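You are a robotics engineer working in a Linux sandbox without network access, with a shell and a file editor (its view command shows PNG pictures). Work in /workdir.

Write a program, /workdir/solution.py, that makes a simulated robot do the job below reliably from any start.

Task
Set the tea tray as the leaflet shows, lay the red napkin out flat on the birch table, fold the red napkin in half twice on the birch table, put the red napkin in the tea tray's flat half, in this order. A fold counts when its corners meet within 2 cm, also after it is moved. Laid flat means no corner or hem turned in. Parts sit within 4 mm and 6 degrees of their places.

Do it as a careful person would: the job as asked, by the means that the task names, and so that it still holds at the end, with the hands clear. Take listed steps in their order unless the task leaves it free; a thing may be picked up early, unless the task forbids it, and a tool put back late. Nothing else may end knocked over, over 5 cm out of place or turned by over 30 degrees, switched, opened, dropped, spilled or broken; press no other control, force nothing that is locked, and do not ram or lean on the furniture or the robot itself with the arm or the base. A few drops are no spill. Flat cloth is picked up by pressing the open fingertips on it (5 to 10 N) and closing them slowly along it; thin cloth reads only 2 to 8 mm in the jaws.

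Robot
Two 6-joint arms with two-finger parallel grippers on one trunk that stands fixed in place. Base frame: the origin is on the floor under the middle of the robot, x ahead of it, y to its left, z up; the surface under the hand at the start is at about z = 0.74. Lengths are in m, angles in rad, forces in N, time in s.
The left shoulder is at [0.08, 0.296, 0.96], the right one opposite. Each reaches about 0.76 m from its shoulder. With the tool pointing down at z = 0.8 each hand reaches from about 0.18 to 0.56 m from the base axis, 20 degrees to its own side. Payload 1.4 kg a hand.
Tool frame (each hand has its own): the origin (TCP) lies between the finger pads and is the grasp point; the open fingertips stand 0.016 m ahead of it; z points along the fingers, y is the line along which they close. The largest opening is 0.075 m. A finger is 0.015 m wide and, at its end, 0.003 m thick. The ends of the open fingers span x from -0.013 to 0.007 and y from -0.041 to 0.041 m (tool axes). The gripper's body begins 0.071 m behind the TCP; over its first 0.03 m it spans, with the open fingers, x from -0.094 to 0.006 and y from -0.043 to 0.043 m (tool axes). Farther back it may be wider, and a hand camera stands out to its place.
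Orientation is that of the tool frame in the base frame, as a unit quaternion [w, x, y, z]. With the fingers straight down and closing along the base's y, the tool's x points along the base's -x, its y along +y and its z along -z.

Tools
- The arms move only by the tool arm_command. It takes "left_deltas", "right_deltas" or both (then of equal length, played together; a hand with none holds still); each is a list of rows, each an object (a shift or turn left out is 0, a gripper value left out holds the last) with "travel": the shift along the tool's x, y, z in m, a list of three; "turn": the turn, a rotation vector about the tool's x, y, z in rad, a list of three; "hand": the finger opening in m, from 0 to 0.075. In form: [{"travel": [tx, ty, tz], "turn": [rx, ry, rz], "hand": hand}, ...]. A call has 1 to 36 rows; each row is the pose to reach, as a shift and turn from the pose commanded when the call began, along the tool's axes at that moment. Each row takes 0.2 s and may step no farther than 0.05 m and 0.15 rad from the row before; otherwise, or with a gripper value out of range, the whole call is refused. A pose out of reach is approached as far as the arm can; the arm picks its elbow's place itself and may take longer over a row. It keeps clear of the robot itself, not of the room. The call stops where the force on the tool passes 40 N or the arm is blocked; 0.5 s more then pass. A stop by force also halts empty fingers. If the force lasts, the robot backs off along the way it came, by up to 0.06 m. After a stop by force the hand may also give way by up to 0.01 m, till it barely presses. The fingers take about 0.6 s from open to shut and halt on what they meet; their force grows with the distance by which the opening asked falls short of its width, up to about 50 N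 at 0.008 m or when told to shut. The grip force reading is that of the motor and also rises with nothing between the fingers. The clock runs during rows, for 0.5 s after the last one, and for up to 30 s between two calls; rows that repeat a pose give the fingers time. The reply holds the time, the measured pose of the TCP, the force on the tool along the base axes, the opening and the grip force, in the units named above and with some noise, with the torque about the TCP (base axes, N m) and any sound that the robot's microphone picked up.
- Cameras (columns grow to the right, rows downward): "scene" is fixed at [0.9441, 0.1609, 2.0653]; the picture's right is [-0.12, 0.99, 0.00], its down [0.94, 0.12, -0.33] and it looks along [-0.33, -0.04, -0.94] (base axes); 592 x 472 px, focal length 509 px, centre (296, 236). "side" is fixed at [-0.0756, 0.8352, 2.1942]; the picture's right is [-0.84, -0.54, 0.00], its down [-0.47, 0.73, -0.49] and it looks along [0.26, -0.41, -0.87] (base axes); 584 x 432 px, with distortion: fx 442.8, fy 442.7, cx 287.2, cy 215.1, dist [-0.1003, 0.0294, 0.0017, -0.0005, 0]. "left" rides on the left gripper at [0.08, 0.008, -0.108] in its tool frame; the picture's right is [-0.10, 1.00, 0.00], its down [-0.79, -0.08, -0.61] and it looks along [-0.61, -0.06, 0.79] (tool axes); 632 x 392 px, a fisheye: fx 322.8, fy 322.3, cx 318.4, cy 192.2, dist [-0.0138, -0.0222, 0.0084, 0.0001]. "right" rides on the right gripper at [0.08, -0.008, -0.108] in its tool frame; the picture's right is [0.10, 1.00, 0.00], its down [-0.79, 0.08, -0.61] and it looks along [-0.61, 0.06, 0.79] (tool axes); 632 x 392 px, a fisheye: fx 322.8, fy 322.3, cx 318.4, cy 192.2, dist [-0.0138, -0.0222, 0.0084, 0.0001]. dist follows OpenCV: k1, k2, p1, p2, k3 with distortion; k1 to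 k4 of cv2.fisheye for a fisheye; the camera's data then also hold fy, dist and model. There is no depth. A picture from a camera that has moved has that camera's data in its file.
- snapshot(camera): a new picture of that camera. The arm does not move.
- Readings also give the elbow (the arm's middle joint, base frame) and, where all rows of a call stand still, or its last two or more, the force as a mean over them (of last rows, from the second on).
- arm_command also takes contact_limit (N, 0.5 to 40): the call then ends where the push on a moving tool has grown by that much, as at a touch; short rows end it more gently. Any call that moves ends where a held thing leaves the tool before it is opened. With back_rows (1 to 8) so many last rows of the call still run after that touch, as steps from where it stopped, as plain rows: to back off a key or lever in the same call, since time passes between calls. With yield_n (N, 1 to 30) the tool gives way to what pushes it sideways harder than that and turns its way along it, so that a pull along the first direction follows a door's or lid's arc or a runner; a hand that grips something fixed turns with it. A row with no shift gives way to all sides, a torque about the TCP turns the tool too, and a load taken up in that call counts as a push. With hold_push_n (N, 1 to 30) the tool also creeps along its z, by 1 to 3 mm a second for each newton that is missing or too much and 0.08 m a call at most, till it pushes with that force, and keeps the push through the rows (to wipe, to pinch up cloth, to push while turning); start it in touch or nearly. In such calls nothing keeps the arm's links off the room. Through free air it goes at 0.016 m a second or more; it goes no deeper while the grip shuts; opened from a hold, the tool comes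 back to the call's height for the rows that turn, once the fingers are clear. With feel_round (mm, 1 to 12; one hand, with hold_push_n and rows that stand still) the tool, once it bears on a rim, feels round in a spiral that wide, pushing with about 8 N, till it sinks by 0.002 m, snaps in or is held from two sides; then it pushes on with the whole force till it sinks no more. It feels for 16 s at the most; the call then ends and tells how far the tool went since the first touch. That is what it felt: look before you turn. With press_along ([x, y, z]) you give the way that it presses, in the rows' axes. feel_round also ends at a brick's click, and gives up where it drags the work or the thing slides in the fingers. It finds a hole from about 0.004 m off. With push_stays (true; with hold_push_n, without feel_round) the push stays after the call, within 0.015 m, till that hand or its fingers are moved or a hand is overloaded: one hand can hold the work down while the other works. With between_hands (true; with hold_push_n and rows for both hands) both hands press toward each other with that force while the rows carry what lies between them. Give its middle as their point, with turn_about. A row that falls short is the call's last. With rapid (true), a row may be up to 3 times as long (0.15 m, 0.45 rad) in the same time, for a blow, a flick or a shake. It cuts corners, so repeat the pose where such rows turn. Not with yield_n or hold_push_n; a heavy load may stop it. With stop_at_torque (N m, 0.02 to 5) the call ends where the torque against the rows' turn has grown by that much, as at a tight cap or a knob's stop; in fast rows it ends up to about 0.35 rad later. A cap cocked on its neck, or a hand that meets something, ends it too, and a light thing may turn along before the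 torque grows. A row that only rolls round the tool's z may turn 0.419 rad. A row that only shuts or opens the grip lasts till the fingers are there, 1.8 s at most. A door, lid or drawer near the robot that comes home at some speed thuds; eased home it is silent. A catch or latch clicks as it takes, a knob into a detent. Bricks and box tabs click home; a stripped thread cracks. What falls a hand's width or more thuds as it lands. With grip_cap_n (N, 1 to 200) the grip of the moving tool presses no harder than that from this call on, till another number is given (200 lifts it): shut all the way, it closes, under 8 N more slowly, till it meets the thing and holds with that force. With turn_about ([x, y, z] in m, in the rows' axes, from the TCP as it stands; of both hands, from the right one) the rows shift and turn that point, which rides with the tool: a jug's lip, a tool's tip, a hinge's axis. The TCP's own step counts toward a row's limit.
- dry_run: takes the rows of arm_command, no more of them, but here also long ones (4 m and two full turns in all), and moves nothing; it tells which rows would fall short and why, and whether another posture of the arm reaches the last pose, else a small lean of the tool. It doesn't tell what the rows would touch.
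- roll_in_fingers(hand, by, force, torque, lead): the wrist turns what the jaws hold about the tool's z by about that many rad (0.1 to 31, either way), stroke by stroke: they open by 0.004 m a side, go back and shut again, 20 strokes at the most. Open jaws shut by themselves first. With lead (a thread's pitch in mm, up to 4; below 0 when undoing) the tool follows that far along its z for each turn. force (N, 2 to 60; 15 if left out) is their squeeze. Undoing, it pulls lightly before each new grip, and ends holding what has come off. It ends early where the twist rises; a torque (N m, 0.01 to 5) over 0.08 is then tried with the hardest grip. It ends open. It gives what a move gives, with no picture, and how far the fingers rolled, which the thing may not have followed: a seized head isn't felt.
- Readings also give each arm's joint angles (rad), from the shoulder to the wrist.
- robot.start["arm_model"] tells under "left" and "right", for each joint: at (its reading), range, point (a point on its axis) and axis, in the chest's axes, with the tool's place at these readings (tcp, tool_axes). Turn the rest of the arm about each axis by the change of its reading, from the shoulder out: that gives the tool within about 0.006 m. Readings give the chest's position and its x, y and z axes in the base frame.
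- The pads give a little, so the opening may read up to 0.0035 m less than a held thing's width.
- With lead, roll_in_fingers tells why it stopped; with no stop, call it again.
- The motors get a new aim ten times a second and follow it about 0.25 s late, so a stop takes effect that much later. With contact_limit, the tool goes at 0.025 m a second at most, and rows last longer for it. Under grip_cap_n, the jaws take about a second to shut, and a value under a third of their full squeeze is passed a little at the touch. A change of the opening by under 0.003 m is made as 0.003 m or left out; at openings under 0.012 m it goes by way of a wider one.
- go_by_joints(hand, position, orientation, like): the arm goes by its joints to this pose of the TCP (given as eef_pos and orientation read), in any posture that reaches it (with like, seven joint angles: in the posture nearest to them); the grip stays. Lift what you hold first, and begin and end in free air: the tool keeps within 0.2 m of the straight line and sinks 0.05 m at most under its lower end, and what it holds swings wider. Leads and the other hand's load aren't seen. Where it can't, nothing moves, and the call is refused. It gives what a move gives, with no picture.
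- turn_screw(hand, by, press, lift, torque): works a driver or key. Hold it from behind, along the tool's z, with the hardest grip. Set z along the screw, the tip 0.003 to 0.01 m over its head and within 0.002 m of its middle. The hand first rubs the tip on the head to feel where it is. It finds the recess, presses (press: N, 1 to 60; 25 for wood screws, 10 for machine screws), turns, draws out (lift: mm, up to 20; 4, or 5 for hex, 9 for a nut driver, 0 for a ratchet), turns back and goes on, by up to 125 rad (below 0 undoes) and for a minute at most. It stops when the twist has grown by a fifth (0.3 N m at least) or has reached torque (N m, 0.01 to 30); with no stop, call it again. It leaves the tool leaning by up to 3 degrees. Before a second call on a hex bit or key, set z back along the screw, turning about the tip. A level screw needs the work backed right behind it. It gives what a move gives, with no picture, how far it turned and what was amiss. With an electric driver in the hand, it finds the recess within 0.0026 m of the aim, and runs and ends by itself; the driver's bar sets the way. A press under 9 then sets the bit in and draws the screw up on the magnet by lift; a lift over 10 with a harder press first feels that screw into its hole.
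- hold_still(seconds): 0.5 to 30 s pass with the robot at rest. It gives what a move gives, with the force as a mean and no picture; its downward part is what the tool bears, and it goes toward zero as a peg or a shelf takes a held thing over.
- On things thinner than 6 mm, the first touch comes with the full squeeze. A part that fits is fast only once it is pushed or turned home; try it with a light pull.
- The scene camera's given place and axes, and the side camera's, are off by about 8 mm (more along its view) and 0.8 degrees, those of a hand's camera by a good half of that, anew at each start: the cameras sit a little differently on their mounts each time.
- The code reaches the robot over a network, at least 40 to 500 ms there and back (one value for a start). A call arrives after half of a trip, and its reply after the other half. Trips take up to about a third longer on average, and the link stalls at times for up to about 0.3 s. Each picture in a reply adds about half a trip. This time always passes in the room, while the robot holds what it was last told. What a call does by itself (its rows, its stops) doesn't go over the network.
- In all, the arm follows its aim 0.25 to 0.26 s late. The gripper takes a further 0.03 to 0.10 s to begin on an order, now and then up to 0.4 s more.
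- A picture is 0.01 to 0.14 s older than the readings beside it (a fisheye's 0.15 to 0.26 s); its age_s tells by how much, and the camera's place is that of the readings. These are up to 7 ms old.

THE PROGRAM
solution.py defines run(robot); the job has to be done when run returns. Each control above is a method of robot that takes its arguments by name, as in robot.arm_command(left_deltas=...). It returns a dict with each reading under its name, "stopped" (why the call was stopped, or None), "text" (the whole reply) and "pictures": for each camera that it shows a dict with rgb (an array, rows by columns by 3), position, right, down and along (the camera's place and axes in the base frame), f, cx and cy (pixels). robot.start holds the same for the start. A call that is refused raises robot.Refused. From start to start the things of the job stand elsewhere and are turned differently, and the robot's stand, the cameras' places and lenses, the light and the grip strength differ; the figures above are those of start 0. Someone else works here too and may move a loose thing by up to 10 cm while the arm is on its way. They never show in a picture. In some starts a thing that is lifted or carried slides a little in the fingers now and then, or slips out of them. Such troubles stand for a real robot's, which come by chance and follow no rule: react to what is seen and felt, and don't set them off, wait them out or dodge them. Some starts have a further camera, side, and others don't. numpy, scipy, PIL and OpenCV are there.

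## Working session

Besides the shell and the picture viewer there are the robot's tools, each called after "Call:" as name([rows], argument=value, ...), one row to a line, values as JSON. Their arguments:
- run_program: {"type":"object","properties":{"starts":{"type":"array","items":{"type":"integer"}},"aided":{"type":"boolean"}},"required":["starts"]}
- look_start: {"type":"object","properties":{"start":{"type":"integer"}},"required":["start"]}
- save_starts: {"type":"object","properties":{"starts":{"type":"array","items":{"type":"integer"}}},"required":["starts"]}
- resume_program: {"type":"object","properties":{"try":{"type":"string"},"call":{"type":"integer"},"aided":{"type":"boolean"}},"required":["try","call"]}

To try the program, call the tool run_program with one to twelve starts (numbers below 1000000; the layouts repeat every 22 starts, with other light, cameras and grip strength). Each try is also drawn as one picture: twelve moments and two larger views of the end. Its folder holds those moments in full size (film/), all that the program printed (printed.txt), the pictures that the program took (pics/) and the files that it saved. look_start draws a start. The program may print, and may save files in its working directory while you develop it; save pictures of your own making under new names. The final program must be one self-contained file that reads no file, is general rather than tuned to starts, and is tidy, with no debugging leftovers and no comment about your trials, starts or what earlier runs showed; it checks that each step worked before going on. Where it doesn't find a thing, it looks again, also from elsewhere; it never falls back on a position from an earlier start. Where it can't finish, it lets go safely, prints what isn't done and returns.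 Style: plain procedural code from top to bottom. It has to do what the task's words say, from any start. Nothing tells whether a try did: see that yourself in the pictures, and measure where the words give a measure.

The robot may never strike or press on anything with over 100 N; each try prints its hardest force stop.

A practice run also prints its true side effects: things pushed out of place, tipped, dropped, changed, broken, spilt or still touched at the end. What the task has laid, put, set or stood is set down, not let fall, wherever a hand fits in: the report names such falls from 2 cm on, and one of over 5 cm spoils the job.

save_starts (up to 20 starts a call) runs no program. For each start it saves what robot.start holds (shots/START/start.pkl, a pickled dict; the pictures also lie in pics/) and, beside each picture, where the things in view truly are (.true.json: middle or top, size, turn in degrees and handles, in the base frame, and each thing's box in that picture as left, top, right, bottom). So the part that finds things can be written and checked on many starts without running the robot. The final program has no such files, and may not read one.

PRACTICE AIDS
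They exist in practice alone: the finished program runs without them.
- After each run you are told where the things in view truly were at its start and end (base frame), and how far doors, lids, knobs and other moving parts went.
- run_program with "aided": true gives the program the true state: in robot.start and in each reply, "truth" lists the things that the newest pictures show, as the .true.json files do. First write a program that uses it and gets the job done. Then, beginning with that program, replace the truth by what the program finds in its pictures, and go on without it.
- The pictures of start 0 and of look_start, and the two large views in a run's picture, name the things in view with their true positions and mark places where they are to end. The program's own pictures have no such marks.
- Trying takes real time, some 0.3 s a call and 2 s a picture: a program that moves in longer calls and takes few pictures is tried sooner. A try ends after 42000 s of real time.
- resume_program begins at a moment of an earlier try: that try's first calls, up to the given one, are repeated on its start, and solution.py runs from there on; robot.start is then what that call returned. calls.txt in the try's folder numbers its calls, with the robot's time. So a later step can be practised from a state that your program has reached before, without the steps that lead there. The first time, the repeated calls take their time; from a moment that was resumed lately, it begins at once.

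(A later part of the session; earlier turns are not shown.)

```bash
cd /workdir && cat src/g_lay.py
```

```text
# ---------------------------------------------------------------- laying the napkin flat

MIDDLE = -0.295                            # the napkin is worked on this far from the table's middle line
LAYING = [(0.1, 0, 0.05), (0.4, 0.1, 0.16), (0.7, 0.2, 0.23), (1, 0.31, 0.255), (1, 0.23, 0.18), (1, 0.15, 0.1),
          (1, 0.075, 0.035), (1, 0, 0)]


def table_spot(w, ahead, aside):
    """A spot given by its distance from the table's near edge and from its middle line."""
    return apply(on_table(w["places"]["table"]), (ahead - TABLE[0], aside, 0))[:2]


def table_coords(w, spots):
    """The distances of spots from the table's near edge and from its middle line."""
    return turned(np.asarray(spots) - w["places"]["table"][:2], -w["places"]["table"][2]) + (TABLE[0], 0)


def rim_of(middle, angle, halves):
    """Points round a rectangle."""
    points = grid((1, 0.25), (1, 0.25))
    return middle + turned(points[np.abs(points).max(1) == 1] * halves, angle)


def free_room(w, spots):
    """How far some spots keep from the tray, the drying board and the leaflet; and from the table's edges."""
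    tray, board, table = (turned(spots - w["places"][name][:2], -w["places"][name][2]) for name in ("tray", "board", "table"))
    things = [np.max(np.abs(tray) - TRAY, -1), np.max(np.abs(board) - BOARD, -1), np.max((0, -0.18) - table, -1)]
    return np.min(things), np.min(np.array(TABLE) - np.abs(table))


def crease_spots(middle, across, reach):
    """The hands' spots on a line: the left hand's to the left, as seen along the direction `across`."""
    return {hand: middle + side * reach * toward(across + np.pi / 2) for hand, side in zip(HANDS, (1, -1))}


def taking_mark(w, spots, closing):
    """How well the hands can pinch the cloth at their spots, closing in a direction."""
    askew = {hand: (hand in spots) * (30 * wrapped(TURNS, np.pi) ** 2 + SLIDING) for hand in HANDS}
    which, _, marks = stances(w, spots, {hand: closing for hand in spots}, askew)
    return np.max(marks - np.add.outer(*(askew[hand][which[hand]] for hand in HANDS)) / 2)


def tipped(trail, angle):
    """The rotation vector that tilts fingers which point down toward a direction."""
    return angle * np.cross(np.r_[toward(trail), 0], UP)


def plan_lay(w, spots, closings):
    """The best way to hang the napkin up by spots on two opposite hems, whichever hand takes which, and to draw it over
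    the table toward the near edge: a mark and the routes."""
    plans, ahead = [], w["places"]["table"][2]
    for hands in (HANDS, HANDS[::-1]):
        taken = dict(zip(hands, spots))
        turn = wrapped(ahead - bearing(taken["left"] - taken["right"]) + np.pi / 2)
        choices = [(-0.3 * (hands != HANDS) - 3 * abs(aside) - 0.3 * abs(tip_over),
                    crease_spots(table_spot(w, 0.035, MIDDLE + aside), ahead, SIDE / 2 - 0.015),
                    {hand: ahead for hand in HANDS}, turn, toward(ahead), tipped(ahead, tip_over), LAYING)
                   for aside, tip_over in grid((0.02, 0.02), (30 * DEG, 15 * DEG))]
        plans.append(plan_carry(w, taken, dict(zip(hands, closings)), choices, (4, 4, 1, 0.5), 0.032))
    return max(plans, key=lambda plan: plan[0])


def lay_by_hem(w, red, routes):
    """Hang the napkin up and draw it down onto the table. False if it couldn't be taken."""
    if not take_cloth(w, red, routes, 7):
        return False
    along = unit(routes["left"][-1][:3, 3] - routes["right"][-1][:3, 3])
    slack = {hand: route[:1] + [shifted(step, -0.02 * side * along) for step in route[1:]]
             for (hand, route), side in zip(sorted(routes.items()), (1, -1))}
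    carry(w, slack, 0.15, 0.014)
    shot(w, "laid", HANDS)  #DBG
    withdraw(w, HANDS, 0.03)
    return True


def full_square(outline):
    """The corners that the napkin would have if all of its outline that isn't turned in stayed where it is."""
    def corners_of(x):
        return x[:2] + np.array([(0, 0), (1, 0), (1, 1), (0, 1)]) @ toward(x[2:]) * SIDE

    def misfit(x):
        gaps = beyond(corners_of(x), outline) / 0.003
        return np.r_[np.where(gaps > 0, gaps / 2, np.tanh(gaps / 2)), (x[3] - x[2] - np.pi / 2) / DEG / 2]

    corners = four_corners(outline)
    starts = [np.r_[corner, angle, angle + np.pi / 2] for corner, side in zip(corners, bearing(sides_of(corners)))
              for angle in (side, side - 8 * DEG)]
    return corners_of(min((least_squares(misfit, start, max_nfev=30) for start in starts), key=lambda found: found.cost).x)


def is_flat(outline, curled=False):
    """Whether an outline is that of the whole napkin: four full, straight hems that end in sharp corners, or in
    `curled` ones, which stand up a little and so look blunt."""
    corners = four_corners(outline)
    sharp = corner_marks(outline)[0][(tips_of(outline)[:, None] + np.arange(-4, 5)) % len(outline)].max(1)
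    return (max(cdist(corners, outline).min(1).max(), np.abs(beyond(corners, outline)).max()) < 0.0135 + 0.002 * curled
            and (curled or sharp.min() > 0.16) and np.linalg.norm(sides_of(corners), axis=1).min() > SIDE - 0.011)


def far_side_is_flat(outline):
    """Whether the side of an outline that is farthest from the robot is a full, straight hem with square corners."""
    corners = four_corners(outline)
    corners = np.roll(corners, -np.argmax((corners + sides_of(corners) / 2)[:, 0]), 0)
    sides, points = sides_of(corners), outline[beyond(corners[:2], outline) < 0.08]
    return (np.linalg.norm(sides[0]) > SIDE - 0.016 and cdist(corners[:2], outline).min(1).max() < 0.018
            and np.abs(beyond(corners, points)).max() < 0.016 and np.abs(unit(sides[[1, 3]]) @ unit(sides[0])).max() < 0.2)


def near_side(w, outline):
    """The left and the right end of the side that is nearest to the robot."""
    points = full_square(outline) if area_of(outline) > 0.75 * SIDE ** 2 else outline
    ahead, aside = table_coords(w, points).T
    return np.array([points[np.argmax(side * aside - 1.2 * ahead)] for side in (1, -1)])


def spread(w, red, outline):
    """Draw a heap out by the near corner on its roomier side."""
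    marks, inward = corner_marks(outline)
    ahead, aside = table_coords(w, outline).T
    side = np.sign(MIDDLE - aside.mean())
    corner = max(likely_corners(outline), key=lambda index: marks[index] + 8 * (side * aside[index] - ahead[index]))
    path = [outline[corner] + 0.028 * toward(inward[corner]), table_spot(w, 0.075, MIDDLE - 0.025 + 0.17 * side)]
    slide(w, red, [{hand: path} for hand in HANDS])


def push_over_edge(w, red, outline, depth, back):
    """With a hand near each side, `depth` behind the near hem, stretch the napkin and slide that hem over the table's
    edge, where what is turned under falls open. With `back`, draw it up again."""
    ends, options = near_side(w, outline), []
    along = unit(ends[0] - ends[1])
    behind, aside = cross(outline - ends.mean(0), along), (outline - ends.mean(0)) @ along
    for depth in depth - np.array([0, 0.02, 0.04]):
        gaps = np.abs(behind - min(depth, 0.7 * behind.max()))
        sides = aside[gaps < gaps.min() + 0.004]
        sides = np.array([sides.max() - 0.04, sides.min() + 0.04])
        stretch = np.clip(0.12 - (sides[0] - sides[1]) / 2, 0.005, 0.03)
        options.append({hand: [ends.mean(0) + side * along + depth * turned(along, -np.pi / 2)]
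                        + [table_spot(w, ahead, MIDDLE + side + sign * stretch) for ahead in [0.03] + back * [depth + 0.04]]
                        for hand, side, sign in zip(HANDS, sides, (1, -1))})
    return slide(w, red, options)


def draw_up(w, red, outline, dip):
    """Take the napkin near its far side, let `dip` of its length down over the table's edge, and draw it up again."""
    ahead, aside = table_coords(w, outline).T
    far = ahead[np.abs(aside - aside.mean()) < 0.045]
    far, corners = far[far > far.mean()].min(), four_corners(outline)
    askew = wrapped(bearing(sides_of(corners)[np.argmax((corners + sides_of(corners) / 2)[:, 0])]), np.pi / 2)
    askew *= area_of(outline) > 0.7 * SIDE ** 2
    paths = [[table_spot(w, far - inset, aside.mean()), table_spot(w, max(0.04, min(far, SIDE - dip if dip else far) - inset), aside.mean()),
              table_spot(w, min(SIDE + 0.03, far + 0.115) - inset, MIDDLE + 0.02)] for inset in (0.055, 0.08, 0.105)]
    slide(w, red, [{"right": path} for path in paths], [np.pi / 2 + askew, np.pi / 2, np.pi / 2])


def lay_by_best_hem(w, red, outline, hems, inset):
    """Lay the napkin by one of `hems`, each a mark and two indices of its outline. False if none could be taken.

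    The fingers take the hems on either side of it, clear of the corners, whose tips would stay bent.
    """
    best = (-np.inf, None)
    for mark, first, second in hems[:4]:
        stretches = outline[(np.array([[first], [second]]) + np.outer((-1, 1), np.arange(12, 39))) % len(outline)]
        closings = bearing(stretches[:, -1] - stretches[:, 0])
        worth, routes = plan_lay(w, stretches.mean(1) + inset * toward(closings + (-np.pi / 2, np.pi / 2)), closings)
        print("  hem", round(mark, 2), np.round(table_coords(w, outline[[first, second]]), 2).tolist(), round(worth, 2), routes and describe(routes))  #DBG
        if routes:
            best = max(best, (max(worth, -1) + 4 * mark, routes), key=lambda plan: plan[0])
    return bool(best[1]) and lay_by_hem(w, red, best[1])


def shift_napkin(w, red, outline, middle, turn):
    """Slide the napkin till its middle is at a spot, and turn it, with a hand on each side."""
    corners = four_corners(outline)
    centre, way = corners.mean(0), middle - corners.mean(0)
    side = np.argmax(sides_of(corners)[:, 1])
    along = sides_of(corners)[side] / 2 - 0.04 * unit(sides_of(corners)[side])
    lead = np.clip(cross(unit(along), way) / 0.15, -0.3, 0.3) * sides_of(corners)[(side + 1) % 4]
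    slide(w, red, [{hand: [centre + spot, middle + turned(spot, turn)]
                    for hand, spot in zip(HANDS, (lead + share * along, lead - share * along))} for share in (1, 0.7)])


def shake_out(w, red, spot):
    """Lift the napkin by its top layer at a spot, so that its folds fall open, and draw it down again."""
    trails = w["places"]["table"][2] + np.array([-45, 45]) * DEG
    choices = [(0, table_spot(w, 0.09, MIDDLE - 0.15 * np.sin(trail)), trail) for trail in trails]
    steps = [(0.1, 0, 0.05), (0.5, 0.12, 0.2), (1, 0.24, 0.3), (1, 0.12, 0.15), (1, 0, 0)]
    _, routes = max((plan_carry(w, {hand: spot}, {hand: 0}, [(worth, {hand: end}, {hand: 0}, 0, toward(trail), 0 * UP, steps)
                                                             for worth, end, trail in choices], (0, 0, 0.3, 0.05), 0.015)
                     for hand in HANDS), key=lambda plan: plan[0])
    print("  shake", round(_, 2), routes and describe(routes))  #DBG
    if routes and take_cloth(w, red, routes, 6):
        carry(w, routes, 0.15)
        withdraw(w, list(routes), 0.03)


def lay_flat(w):
    """Lay the napkin out till it is flat. Returns its map and its outline."""
    done = []
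    for _ in range(24):
        red, outline = see_napkin(w)
        area = area_of(outline) / SIDE ** 2
        since = done[len(done) - done[::-1].index("lay"):] if "lay" in done else done
        overhangs, far_side_flat = table_coords(w, outline)[:, 0].min() < 0.004, area > 0.6 and far_side_is_flat(outline)
        shot(w, "flat", w["fixed"][:1]); checkpoint(w, "flat%d" % _); corners = four_corners(outline)  #DBG
        print("FLAT", done[-1:], round(area, 3), np.round(np.linalg.norm(sides_of(corners), axis=1) * 1000), np.round(cdist(corners, outline).min(1) * 1000), round(np.abs(beyond(corners, outline)).max() * 1000), "far flat", far_side_flat)  #DBG
        if not overhangs and is_flat(outline, done.count("dip") > 2):
            return red, outline
        if done[-1:] == ["push"] or done[-1:] == ["lay"] and far_side_flat:
            draw_up(w, red, outline, 0.12 + 0.035 * since.count("dip"))
            done.append("dip")
        elif overhangs and done[-1:] != ["spread"] and done[-3:] != ["draw"] * 3:
            draw_up(w, red, outline, 0)
            done.append("draw")
        elif area < 0.42 and "spread" not in since[-2:]:
            spread(w, red, outline)
            done.append("spread")
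        elif far_side_flat and since.count("push") < 2:
            push_over_edge(w, red, outline, 0.085, False)
            done.append("push")
        elif done[-1:] in (["comb"], ["draw"], ["dip"]):
            laid = lay_by_best_hem(w, red, outline, likely_hems(outline), 0.015 + 0.006 * ("miss" in since))
            done.append("lay" if laid else "miss")
        else:
            push_over_edge(w, red, outline, 0.12, True)
            done.append("comb")
    raise RuntimeError("the napkin could not be laid flat")
```

```bash
cd /workdir && cat src/h_fold.py src/z_run.py
```

```text
# ---------------------------------------------------------------- folding

BITE = 0.018                               # a pleat reaches this far up between the fingers
HANG = SIDE / 2 - BITE                     # how far the hems hang below the fingertips
RIDGE = 0.061                              # for the second fold, the first crease's middle is lifted this high,
RIDGE_INSET = 0.039                        # and the ridge is taken this far from the hems,
RIDGE_SLOPE = 13 * DEG                     # where it falls by this much
RIDGE_BITE = 0.038                         # and reaches this far up between the fingers
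TWO_LAYERS = 0.0017                        # a pleat of two layers reads thicker than this


def lifted_to(far):
    """Steps that lift cloth by its crease till it hangs free, and carry it to `far` from where it is to end."""
    high = HANG + 0.035
    return [(0, 0, 0.4 * high), (0, 0, 0.8 * high)] + [(share, share * far, high) for share in (0.25, 0.5, 0.75, 1)]


def first_fold_places(w):
    """Ways to lay the first fold: the crease is drawn toward the robot's left, and some way on so that no hem stays
    rolled under. Each is (worth, the crease's middle, the direction across it, trailing sign, tip-over, steps)."""
    descent = np.array([(1, 1, 1), (1, 0.76, 0.84), (1, 0.5, 0.58), (1, 0.25, 0.28), (1, 0.09, 0.06), (1, 0, 0)])
    places = []
    for ahead, aside, across in grid((0.08, 0.02), (0.09, 0.03), (15 * DEG, 15 * DEG)) + (0.16, -0.25, -60 * DEG):
        middle = table_spot(w, ahead, aside)
        things, edges = free_room(w, rim_of(middle + 0.04 * toward(across), across, (SIDE / 4 + 0.04, SIDE / 2)))
        if things > 0.005 and edges > -0.07:
            spots = {"left": middle - (SIDE / 4 - 0.011) * toward(across),
                     "right": middle + (SIDE / 4 - RIDGE_INSET) * toward(across)}
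            worth = 1.5 * taking_mark(w, spots, across + np.pi / 2)
            worth += 0.5 * aside - 5 * max(0, 0.025 - things) - 3 * max(0, 0.01 - edges)
            places += [(worth + 6 * far, middle - (SIDE / 4 - BITE) * toward(across), across, 1, 35 * DEG,
                        lifted_to(far) + list(descent * (1, far, HANG))) for far in (0.2, 0.24)]
    return places


def second_fold_places(w):
    """Ways to lay the second fold: it is drawn up over the table's near edge, which sweeps all four layers back."""
    places = []
    for ahead, aside, across, tip_over in grid((0.03, 0.015), (0.06, 0.03), (15 * DEG, 15 * DEG), (20 * DEG, 20 * DEG)):
        ahead, across, tip_over = ahead + 0.15, across + 15 * DEG, tip_over + 10 * DEG
        crease = table_spot(w, ahead, aside - 0.24)
        things, edges = free_room(w, rim_of(crease - (SIDE / 4 - BITE) * toward(across), across, (SIDE / 4, SIDE / 4)))
        behind = min(0.045 + SIDE / 4 * np.sin(across), table_spot(w, 0, aside - 0.24)[0] - PLATE[0] - 0.022)
        far = (ahead + behind) / np.cos(across)
        if things > 0.01 and behind > 0.02 + SIDE / 4 * np.sin(across):
            worth = 0.2 * tip_over - across + 2 * aside - 10 * max(0, 0.005 - edges) - 5 * max(0, 0.04 - things)
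            corner = crease + 0.03 * toward(across + np.pi / 2)
            worth += np.clip(taking_mark(w, {"left": corner}, across + 135 * DEG), -1, 0.4)
            steps = lifted_to(far) + [(1, far, HANG - 0.03), (1, 0.02, 0.02), (1, 0, 0)]
            places.append((worth, crease, across, -1, tip_over, steps))
    return places


def middle_line(middles, first, inset):
    """The hands' spots on the line from the middle of a side to the middle of the opposite one."""
    left, right = middles[first], middles[first - 2]
    along = unit(left - right)
    return {"left": left - inset[0] * along, "right": right + inset[1] * along}


def plan_fold(w, lines, places, stiffness, slope=0):
    """The best way to fold along one of `lines` (the hands' spots on it) onto one of `places`: a mark and the routes."""
    plans = []
    for spots in lines:
        along = spots["left"] - spots["right"]
        closing, reach = bearing(along) - np.pi / 2, np.linalg.norm(along) / 2
        choices = [(worth, crease_spots(middle, across, reach), {hand: across for hand in HANDS},
                    wrapped(across - closing), sign * toward(across), tipped(across, sign * tip_over), steps)
                   for worth, middle, across, sign, tip_over, steps in places]
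        plans.append(plan_carry(w, spots, {hand: closing for hand in HANDS}, choices, (30, 30, 3, stiffness),
                                swings=(0, -slope)))
    return max(plans, key=lambda plan: plan[0])


def trail_of(route):
    """The direction in which cloth trails at the end of a route."""
    return unit(tip_of(route[-2])[:2] - tip_of(route[-1])[:2])


def lay_crease(w, routes, lag):
    """Lay a held crease down with both halves trailing, and let go."""
    carry(w, routes, 0.1, lag)
    w["trail"] = trail_of(routes["left"])
    shot(w, "laid", HANDS)  #DBG
    let_down(w, HANDS, w["trail"])


def plan_first_fold(w, middles):
    return plan_fold(w, [middle_line(middles, first, (0.018, 0.018)) for first in range(4)], first_fold_places(w), 2)


def first_fold(w, red, outline):
    """Fold the flat napkin by the middles of two opposite hems; if they are hard to reach, only move it nearer.

    True if it was lifted.
    """
    mark, routes = plan_first_fold(w, side_middles(outline))
    print("  fold", round(mark, 2), routes and describe(routes))  #DBG
    if not routes:
        askew = wrapped(bearing(sides_of(four_corners(outline))[0]) - w["places"]["table"][2], np.pi / 2)
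        shift_napkin(w, red, outline, table_spot(w, SIDE / 2 + 0.02, MIDDLE + 0.03), -askew)
    if not routes or not take_cloth(w, red, routes, 8, smooth=True):
        return False
    lay_crease(w, routes, 0.012)
    return True


def creased_side(w, outline):
    """Which side of the folded napkin is the crease that the hands last held."""
    middles = side_middles(outline)
    return np.argmin(unit(middles - middles.mean(0)) @ w["trail"])


def plan_second_fold(w, line):
    for stiffness in (12, 4, 1):
        mark, routes = plan_fold(w, [line], second_fold_places(w), stiffness, RIDGE_SLOPE)
        if routes:
            break
    return mark, routes


def second_fold(w, red, outline, inset):
    """Fold the halved napkin across. Fingers pressed on its open side would take up the top layer only, so the left
    hand lifts the middle of the crease, `inset` from it, and the right one takes the ridge that this raises in both layers.

    Returns the thickness of what the left hand took up, or None if it didn't get that far.
    """
    line = middle_line(side_middles(outline), creased_side(w, outline), (inset, RIDGE_INSET))
    mark, routes = plan_second_fold(w, line)
    print("  fold", round(mark, 2), routes and describe(routes))  #DBG
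    targets = routes and hover(w, {hand: route[0] for hand, route in routes.items()}, red, PINCH, True)
    if not targets:
        return None
    left, right = (targets[hand] for hand in HANDS)
    along = unit(tip_of(right) - tip_of(left))
    move(w, "right", shifted(right, 0.06 * UP + 0.03 * along), speed=0.08, grip=0.045)
    pressed = pinch(w, {"left": left}, 9)
    thickness = opening(w, "left")
    if thickness < TWO_LAYERS:
        unpinch(w, pressed)
        withdraw(w, HANDS)
        return thickness
    move(w, "left", shifted(left, RIDGE * UP + 0.008 * along), speed=0.05, rest=2)
    shot(w, "ridge", ["right"])  #DBG
    ridge = shifted(right, 0.007 * UP - 0.008 * along)
    move(w, "right", shifted(ridge, 0.03 * UP + 0.01 * along), shifted(ridge, 0.004 * UP), speed=0.05)
    settle(w, ["right"])
    move(w, "right", ridge, speed=0.03, rest=2)
    for width in (0.022, 0.01, 0, 0):
        play(w, {"right": [ridge]}, {"right": width})
    shot(w, "took", ["right"])  #DBG
    hangs = [-UP] * (len(routes["right"]) - 2) + [np.r_[trail_of(routes["left"]), 0]] * 2
    routes["right"] = [shifted(frame, (RIDGE_BITE - BITE) * way) for frame, way in zip(routes["right"], hangs)]
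    lay_crease(w, routes, 0)
    return thickness


# ---------------------------------------------------------------- putting the napkin in the tray

CORNER_INSET = 0.025                       # the folded napkin is taken this far from its closed corner
INTO_TRAY = [(0, 0, 0.035), (0.3, 0.08, 0.07), (1, 0.27, 0.07), (1, 0.2, 0.07), (1, 0.1, 0.05), (1, 0.03, 0.02), (1, 0, 0)]


def tray_places(w, inward):
    """Ways to draw the folded napkin by its closed corner over the tray's near right corner into the flat half."""
    tray = w["places"]["tray"]
    trail, places = tray[2] - 135 * DEG, []
    for margin in (0.024, 0.031, 0.038):
        corner = apply(on_table(tray), (TRAY_INSIDE[0] - margin, INSERT_EDGE - margin, 0))[:2]
        for tilt in np.array([0, 15, 30]) * DEG:
            places.append((-20 * margin - 0.3 * tilt, {"left": corner + CORNER_INSET * toward(trail)},
                           {"left": trail + np.pi / 2}, wrapped(trail - inward), toward(trail),
                           tipped(trail + np.pi / 2, tilt), INTO_TRAY))
    return places


def closed_corner(w, corners):
    """Which corner of the twice folded napkin is the middle of the cloth."""
    return np.argmin(unit(corners - corners.mean(0)) @ turned(w["trail"], np.pi / 4))


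def plan_to_tray(w, corner, inward):
    return plan_carry(w, {"left": corner + CORNER_INSET * toward(inward)}, {"left": inward + np.pi / 2},
                      tray_places(w, inward), (8, 8, 3, 0.05), TRAY_FLOOR + 0.005)


def draw_into_tray(w, red, outline):
    """Squeeze the folded napkin's closed corner, which holds all four layers, and draw it into the tray."""
    corners = four_corners(outline)
    closed = closed_corner(w, corners)
    mark, routes = plan_to_tray(w, corners[closed], bearing(corners[closed - 2] - corners[closed]))
    print("  to tray", round(mark, 2), routes and describe(routes))  #DBG
    if routes and take_cloth(w, red, routes, 5, OPEN, True):
        shot(w, "taken", ["left"])  #DBG
        carry(w, routes, 0.08)
        shot(w, "laid", ["left"])  #DBG
        withdraw(w, ["left"], 0.035)


# ---------------------------------------------------------------- the job

STEPS = ("set the tea tray", "lay the napkin flat", "fold it in half", "fold it in half again", "put it in the tray")


def is_folded(outline, lengths, leeway):
    """Whether an outline has four straight sides, each at most a little longer than its share of `lengths`."""
    corners = four_corners(outline)
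    spare = np.sort(np.linalg.norm(sides_of(corners), axis=1)) - np.array(lengths) * SIDE
    return np.abs(beyond(corners, outline)).max() < leeway and -2.5 * leeway < spare.min() and spare.max() < 1.2 * leeway


def is_half(outline):
    return is_folded(outline, (0.5, 0.5, 1, 1), 0.017)


def is_quarter(outline):
    return is_folded(outline, (0.5, 0.5, 0.5, 0.5), 0.022)


def is_in_tray(w, outline):
    ahead, aside = turned(outline - w["places"]["tray"][:2], -w["places"]["tray"][2]).T
    return max(np.abs(ahead).max() - TRAY_INSIDE[0], aside.max() - INSERT_EDGE, -aside.min() - TRAY_INSIDE[1]) < 0.012


def open_again(w, red, outline):
    """Undo folds that came out badly, by the top layer on the side away from the last crease."""
    area, corners, tips = area_of(outline) / SIDE ** 2, four_corners(outline), tips_of(outline)
    crease = creased_side(w, outline)
    if 0.42 < area < 0.65 and lay_by_best_hem(w, red, outline, [(1, tips[crease - 2], tips[crease - 1])], 0.02):
        return
    if area < 0.65:
        closed = closed_corner(w, corners)
        shake_out(w, red, corners[closed - 2] + 0.05 * unit(corners[closed] - corners[closed - 2]))


def fold_once(w):
    """Lay the napkin flat and fold it in half. Returns its map and its outline."""
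    for _ in range(5):
        w["steps done"] = 1
        red, outline = lay_flat(w)
        w["steps done"] = 2
        if first_fold(w, red, outline):
            red, outline = see_napkin(w)
            tell(w, "fold1", outline)  #DBG
            if is_half(outline):
                w["steps done"] = 3
                return red, outline
            raise RuntimeError("bad first fold")  #DBG
            open_again(w, red, outline)
    raise RuntimeError("the napkin could not be folded in half")


def fold_twice(w):
    """Lay the napkin flat and fold it in half twice."""
    for _ in range(3):
        (red, outline), inset = fold_once(w), 0.011
        for _ in range(4):
            thickness = second_fold(w, red, outline, inset)
            red, outline = see_napkin(w)
            tell(w, "fold2", outline)  #DBG
            if not is_half(outline):
                break
            if thickness is not None:
                inset += -0.003 if thickness > 0.0009 else 0.004
        if is_quarter(outline):
            w["steps done"] = 4
            return
        raise RuntimeError("bad second fold")  #DBG
        open_again(w, red, outline)
    raise RuntimeError("the napkin could not be folded a second time")


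def check_tray(w):
    """Look at the tray again, and at the uppermost parts in it."""
    place, share = search_tray(take(w, w["fixed"][0]), w["places"]["tray"])
    print("  tray", place - w["places"]["tray"], share)  #DBG
    if share > 0.5 and np.linalg.norm(place - w["places"]["tray"]) > 0.015:
        move_tray(w, place)
    covered = [part.get("on") for part in PARTS.values()]
    doubtful = [name for name in PARTS if name not in covered]
    for target in calibration_poses(w)["left"][4:]:
        if doubtful and travel(w, "left", target):
            view, parts = look(w, "left"), w["parts"]
            doubtful = [name for name in doubtful if not see_seated(dict(w, parts=dict(parts)), view, name)]
    park(w)
    if doubtful:
        print("Not done: the " + " and the ".join(doubtful) + " no longer seem to sit right in the tray.")


def put_in_tray(w):
    red, outline = see_napkin(w)
    for _ in range(4):
        draw_into_tray(w, red, outline)
        red, outline = see_napkin(w)
        tell(w, "tray", outline)  #DBG
        if not is_folded(outline, (0.5, 0.5, 0.5, 0.5), 0.035):
            raise RuntimeError("the napkin came unfolded on its way to the tray")
        if is_in_tray(w, outline):
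            return
    raise RuntimeError("the napkin could not be brought into the tray's flat half")


def empty_hands(w):
    """Set down whatever the hands hold, and take them out of the way."""
    settle(w)
    for hand in HANDS:
        if hand in w["held"]:
            put_aside(w, hand)
        elif has_cloth(w, hand):
            here = aim(w, hand)
            move(w, hand, shifted(here, (TABLE_Z + 0.02 - tip_of(here)[2]) * UP), speed=0.05, contact_limit=8)
            withdraw(w, [hand])
    park(w)


def run(robot):
    w = make_world(robot)
    try:
        set_tray(w, calibrate(w))
        fold_twice(w)
        check_tray(w)
        put_in_tray(w)
    except Exception as trouble:
        traceback.print_exc(file=sys.stdout)  #DBG
        print(f"Stopped: {trouble}. Not done: {', '.join(STEPS[w['steps done']:])}.")
        try:
            empty_hands(w)
        except robot.Refused as refusal:
            print(f"The hands could not be taken out of the way: {refusal}")
```

```bash
cd /workdir && cat src/e_cloth.py src_dev.py build.py exp/p2.py edit.py
```

```text
# ---------------------------------------------------------------- seeing the napkin

CELL = 0.002                               # of the map on which the napkin is drawn, and between points of its outline
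SIDE = 0.31                                # of the napkin


def map_axes(w):
    table = w["places"]["table"]
    return table[0] + np.arange(-0.48, 0.3, CELL), table[1] + np.arange(-0.68, 0.4, CELL)


def red_map(w, view, level=0.002):
    """A map of the table from a picture: 1 where it shows the napkin, -1 where something else, 0 where nothing."""
    tint = top_view(view, tints(w, view), *map_axes(w), level)
    shows = top_view(view, view["free"], *map_axes(w), level) > 0.99
    (xs, ys), (x, y, z) = map_axes(w), view["pose"][:3, 3]
    shows &= np.hypot(xs[:, None] - x, ys - y) < 2.5 * (z - TABLE_Z)
    shows &= (np.abs(xs - w["places"]["table"][0]) < TABLE[0] + 0.02)[:, None] & (ys > w["places"]["table"][1] - TABLE[1] - 0.02)
    return shows * np.where((tint[..., 0] > 0.27) & (tint[..., 1] > -0.08), 1, -1).astype(np.float32)


def smoothed(ring_of_points, reach):
    weights = np.hanning(2 * reach + 3)[1:-1]
    return sum(np.roll(ring_of_points, by - reach, 0) * weight for by, weight in enumerate(weights / weights.sum()))


def napkin_outline(w, red):
    """Evenly spaced points round the largest red patch of a map, anticlockwise."""
    patches = cv2.morphologyEx(np.uint8(red > 0), cv2.MORPH_OPEN, np.ones((2, 2), np.uint8), anchor=(0, 0))
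    patches = np.roll(patches, (1, 1), (0, 1))
    cells = max(cv2.findContours(patches, cv2.RETR_EXTERNAL, cv2.CHAIN_APPROX_NONE)[0], key=cv2.contourArea)[:, 0]
    xs, ys = map_axes(w)
    points = smoothed(np.c_[xs[cells[:, 1]], ys[cells[:, 0]]], 2)
    along = np.r_[0, np.cumsum(np.linalg.norm(np.diff(points, axis=0), axis=1))]
    return np.transpose([np.interp(np.arange(0, along[-1], CELL), along, values) for values in points.T])


def cross(a, b):
    return a[..., 0] * b[..., 1] - a[..., 1] * b[..., 0]


def bearing(v):
    return np.arctan2(v[..., 1], v[..., 0])


def toward(angle):
    return np.stack([np.cos(angle), np.sin(angle)], -1)


def wrapped(angle, period=2 * np.pi):
    return (angle + period / 2) % period - period / 2


def area_of(outline):
    return cross(outline, np.roll(outline, -1, 0)).sum() / 2


def corner_marks(outline):
    """How much each point of an outline looks like a corner of the napkin (0 to 1), and the way inward from it."""
    marks = 1
    for reach, angle, leeway in ((7, 100, 30), (14, 95, 28), (24, 92, 30)):
        ahead, behind = (unit(np.roll(outline, by, 0) - outline) for by in (-reach, reach))
        inside = (bearing(behind) - bearing(ahead)) % (2 * np.pi)
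        marks = marks / (1 + ((inside / DEG - angle) / leeway) ** 2)
    return marks, bearing(ahead) + inside / 2


def likely_corners(outline):
    """The indices of an outline's most corner-like points."""
    marks = corner_marks(outline)[0]
    return np.flatnonzero((marks >= np.max([np.roll(marks, by) for by in range(-12, 13)], 0)) & (marks > 0.02))


def likely_hems(outline):
    """Pairs of likely corners with a whole hem between them, anticlockwise, as (mark, first, second); the best first."""
    marks, hems = corner_marks(outline)[0], []
    for first in likely_corners(outline):
        for second in likely_corners(outline):
            hem = np.roll(outline, -first, 0)[:(second - first) % len(outline) + 1]
            length, span = len(hem) * CELL, np.linalg.norm(hem[-1] - hem[0])
            if 0.55 * SIDE < length < 1.15 * SIDE:
                notches = np.maximum(-wrapped(np.diff(bearing(np.diff(hem[::8], axis=0)))), 0).sum()
                doubt = ((length - 0.97 * SIDE) / 0.08) ** 2 + ((length - span) / 0.1) ** 2 + (notches / 0.7) ** 2
                doubt += 4 * (length < SIDE - 0.025 and area_of(outline) > 0.8 * SIDE ** 2)
                hems.append((np.sqrt(marks[first] * marks[second]) / (1 + doubt), first, second))
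    return sorted(hems, reverse=True)


def turned(points, angle):
    return np.asarray(points) @ rot(angle * UP)[:2, :2].T


def sides_of(corners):
    return np.roll(corners, -1, 0) - corners


def beyond(corners, points):
    """How far points lie outside a polygon whose corners run anticlockwise (below 0: inside)."""
    return cross(points[:, None] - corners, unit(sides_of(corners))).max(1)


def four_corners(outline):
    """The corners of the four straight sides that fit an outline best, anticlockwise."""
    corners = cv2.boxPoints(cv2.minAreaRect(np.float32(outline))).astype(float)
    corners = corners[::int(np.sign(area_of(corners)))]

    def misfit(x):
        return np.r_[beyond(x.reshape(4, 2), outline), 0.1 * (x - corners.ravel())]

    return least_squares(misfit, corners.ravel(), loss="cauchy", f_scale=0.002).x.reshape(4, 2)


def tips_of(outline):
    """The indices of a four-cornered outline's corners, anticlockwise."""
    corners = four_corners(outline)
    ways = unit(sides_of(corners))
    return (outline @ (np.roll(ways, 1, 0) - ways).T).argmax(0)


def side_middles(outline):
    """The middles of a four-cornered outline's sides, anticlockwise."""
    tips = tips_of(outline)
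    return outline[(tips + (np.roll(tips, -1) - tips) % len(outline) // 2) % len(outline)]


def hems_of(outline):
    """A napkin's outline as edges to look for in pictures."""
    along = np.c_[unit(np.roll(outline, -2, 0) - np.roll(outline, 2, 0)), 0 * outline[:, 0]]
    return outline_of(np.c_[outline, 0 * outline[:, 0] + TABLE_Z + 0.002], along, np.cross(along, UP), (0, 0.7, 0.3))[::3]


def shows_napkin(red):
    """Whether a map holds a red patch that is large enough to be the napkin."""
    areas = cv2.connectedComponentsWithStats(np.uint8(red > 0))[2][1:, cv2.CC_STAT_AREA]
    return areas.max(initial=0) * CELL ** 2 > 0.08 * SIDE ** 2


def see_napkin(w):
    """The map of the napkin and its outline, seen with the hands out of the way, or else by their cameras."""
    park(w)
    red = red_map(w, take(w, w["fixed"][0]))
    if not shows_napkin(red):
        for hand, targets in calibration_poses(w).items():
            for target in targets:
                travel(w, hand, target)
                red = np.sign(2 * red_map(w, look(w, hand)) + red)
            park(w, [hand])
    if not shows_napkin(red):
        raise RuntimeError("the napkin is nowhere to be seen on the table")
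    return red, napkin_outline(w, red)

# ---- dev wrapper
import pickle, sys, os, traceback, time
np.set_printoptions(precision=4,suppress=True,linewidth=170)
class Logged:
    def __init__(s,robot): s.r=robot; s.start=robot.start; s.Refused=robot.Refused; s.log=[('start',{},dict(robot.start))]; s.truth={}; s.states={}; s.note(robot.start); s.t=0
    def note(s,r):
        for t in r.get('truth') or []: s.truth[t['name']]=t
        s.t=r.get('t',getattr(s,'t',0))
    def __getattr__(s,name):
        def call(**kw):
            r=getattr(s.r,name)(**kw); s.log.append((name,kw,r)); s.note(r)
            x=[l[:230] for l in r['text'].split('\n') if not l.startswith(('left_','right_','chest','t:','left joints allow','right joints allow','taken','stops so far','head pan'))]
            if x: print('  !!',len(s.log)-1,r.get('t'),x[0][:32]+' (contact)' if 'changed by as much as was asked' in x[0] else x)
            return r
        return call
def checkpoint(w,tag):
    pickle.dump({k:v for k,v in w.items() if k!='robot'},open(f'w_{tag}.pkl','wb')); print('CHECKPOINT',tag,'call',len(w['robot'].log)-1,'t',w['robot'].t)
def remember(w):
    if hasattr(w['robot'],'states'): w['robot'].states[len(w['robot'].log)]=pickle.dumps({k:v for k,v in w.items() if k not in('robot','reading')})
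def restore(robot,path):
    w=pickle.load(open(path,'rb')); w['robot']=robot; return w
def truth(w,name):
    t=getattr(w['robot'],'truth',{}).get(name)
    return t and ((t['centre'],t['tilt']) if name in PARTS else t)
def tcorners(w):
    T=w['robot'].truth; tb=T['birch table']['top']
    return apply(on_table(w['places']['table'])@inverse(on_table(np.r_[tb[:2],0])),T['red napkin']['own_corners'])
def shot(w,tag,cams=('scene',)):
    remember(w)
    for c in cams: take(w,c)
    t=w['robot'].truth.get('red napkin')
    if not t: print('SHOT',len(w['robot'].log)-len(cams),tag,'t',round(w['robot'].t)); return
    c=np.array(t['own_corners']); I=lambda x: np.round(np.array(x)*1000).astype(int).tolist()
    print('SHOT',len(w['robot'].log)-len(cams),tag,'t',round(w['robot'].t),'open',t['lies_open'],'top',I(t['top_z']-.74),'sides',I(np.linalg.norm(c-np.roll(c,-1,0),axis=1)),'diag',I(np.linalg.norm(c[:2]-c[2:],axis=1)),'z',I(c[:,2]-.74),'w',I([opening(w,'left')*10,opening(w,'right')*10]))
def describe(routes):
    return {h[0]:[tuple(int(x) for x in np.round([(bearing(r[i][:2,1])-np.pi/2)/DEG,np.arccos(-r[i][2,2])/DEG])) for i in (0,-1)] for h,r in routes.items()}
def resumed(robot,path):
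    w=restore(robot,path); w['reading']=robot.hold_still(seconds=.5); settle(w); return w
def run_number(): return int(os.getcwd().split('/')[-1].split('_')[0])
def start_number(): return int(os.getcwd().split('start')[-1].split('_')[0])
def gaps(w):
    if 'red napkin' not in w['robot'].truth: return ''
    c=tcorners(w); return ' '.join(f'{i}{j}:{int(np.linalg.norm(c[i]-c[j])*1000)}' for i in range(4) for j in range(i))
def tell(w,tag,o):
    c=four_corners(o); shot(w,tag,w['fixed'][:1]); print(tag.upper(),gaps(w),np.round(np.linalg.norm(sides_of(c),axis=1)*1000),round(np.abs(beyond(c,o)).max()*1000),round(area_of(o)/SIDE**2,3)); checkpoint(w,tag+'_%d'%(len(w['robot'].log)-1))
_run=run
def run(robot):
    out=sys.stdout; sys.stdout=open('dbg.txt','w',buffering=1); robot=Logged(robot)
    try: _run(robot)
    except Exception: traceback.print_exc(file=sys.stdout); print('CRASH',traceback.format_exc()[-300:],file=out)
    finally:
        for e in robot.log:
            for p in (e[2].get('pictures') or {}).values():
                if isinstance(p.get('rgb'),np.ndarray): p['jpg']=None
        pickle.dump(robot.log,open('log.pkl','wb')); pickle.dump(robot.states,open('states.pkl','wb')); sys.stdout=out
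#!/usr/bin/env python3
import sys,glob
final='--final' in sys.argv; extra=[a for a in sys.argv[1:] if not a.startswith('--')]
s=''.join(open(f).read() for f in sorted(glob.glob('src/*.py')))
if final: s=''.join(l for l in s.splitlines(True) if not l.rstrip().endswith('#DBG')).rstrip()+'\n'
else:
    open('lib.py','w').write(s+'\ndef run(robot): pass\n'*('def run(' not in s)+open('src_dev.py').read())
    s+=''.join(open(f).read() for f in extra)+open('src_dev.py').read()
compile(s,'solution.py','exec')
if '--lib' not in sys.argv: open('solution.py','w').write(s)
def begin(robot):
    w=make_world(robot); views=calibrate(w)
    for n in PARTS:
        t=robot.truth.get(n)
        if t: w['parts'][n]=pose(np.array(t['centre'])-UP*height(n)/2+np.r_[w['places']['table'][:2]-robot.truth['birch table']['top'][:2],0])
    return w
def close_ups(w,o):
    c=four_corners(o); k=closed_corner(w,c); O=c[k-2]
    for az,lean,back,level in ((90,0,.03,.03),):
        T=fingertips(O+(.075-back)*toward(az*DEG)*(1 if lean==0 else .8),az*DEG,lean*DEG,level)
        if pose_marks(w,'right',T[None])[0]>0 and go_high(w,{'right':T},OPEN,.88): come_to_rest(w); shot(w,'close',['right'])
    park(w)
def finish_up(w,red,o):
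    close_ups(w,o)
    for _ in range(2):
        if put_in_tray(w,red,o): break
        print('FAILED tray'); red,o=see_napkin(w)
    shot(w,'tray',['left']); red,o=see_napkin(w); tell(w,'tray',o)
def run(robot):
    w=begin(robot)
    for _ in range(3):
        if first_fold(w,*lay_flat(w)): break
    red,o=see_napkin(w); tell(w,'fold1',o)
    if not is_folded(o,(.5,.5,1,1),.025): return
    inset=.011
    for _ in range(3):
        th=second_fold(w,red,o,inset); red,o=see_napkin(w); tell(w,'fold2',o)
        if area_of(o)<.4*SIDE**2: break
        if th is not None: inset+=-0.003 if th>0.0009 else 0.004
    else: return
    finish_up(w,red,o)
def sub(f,old,new):
    f='src/'+f if '/' not in f else f; s=open(f).read(); assert s.count(old)==1,(f,s.count(old),old); open(f,'w').write(s.replace(old,new))
def cut(f,a,b,new):
    f='src/'+f if '/' not in f else f; s=open(f).read(); i=s.index(a); j=s.index(b,i) if b else len(s); open(f,'w').write(s[:i]+new+s[j:])
```

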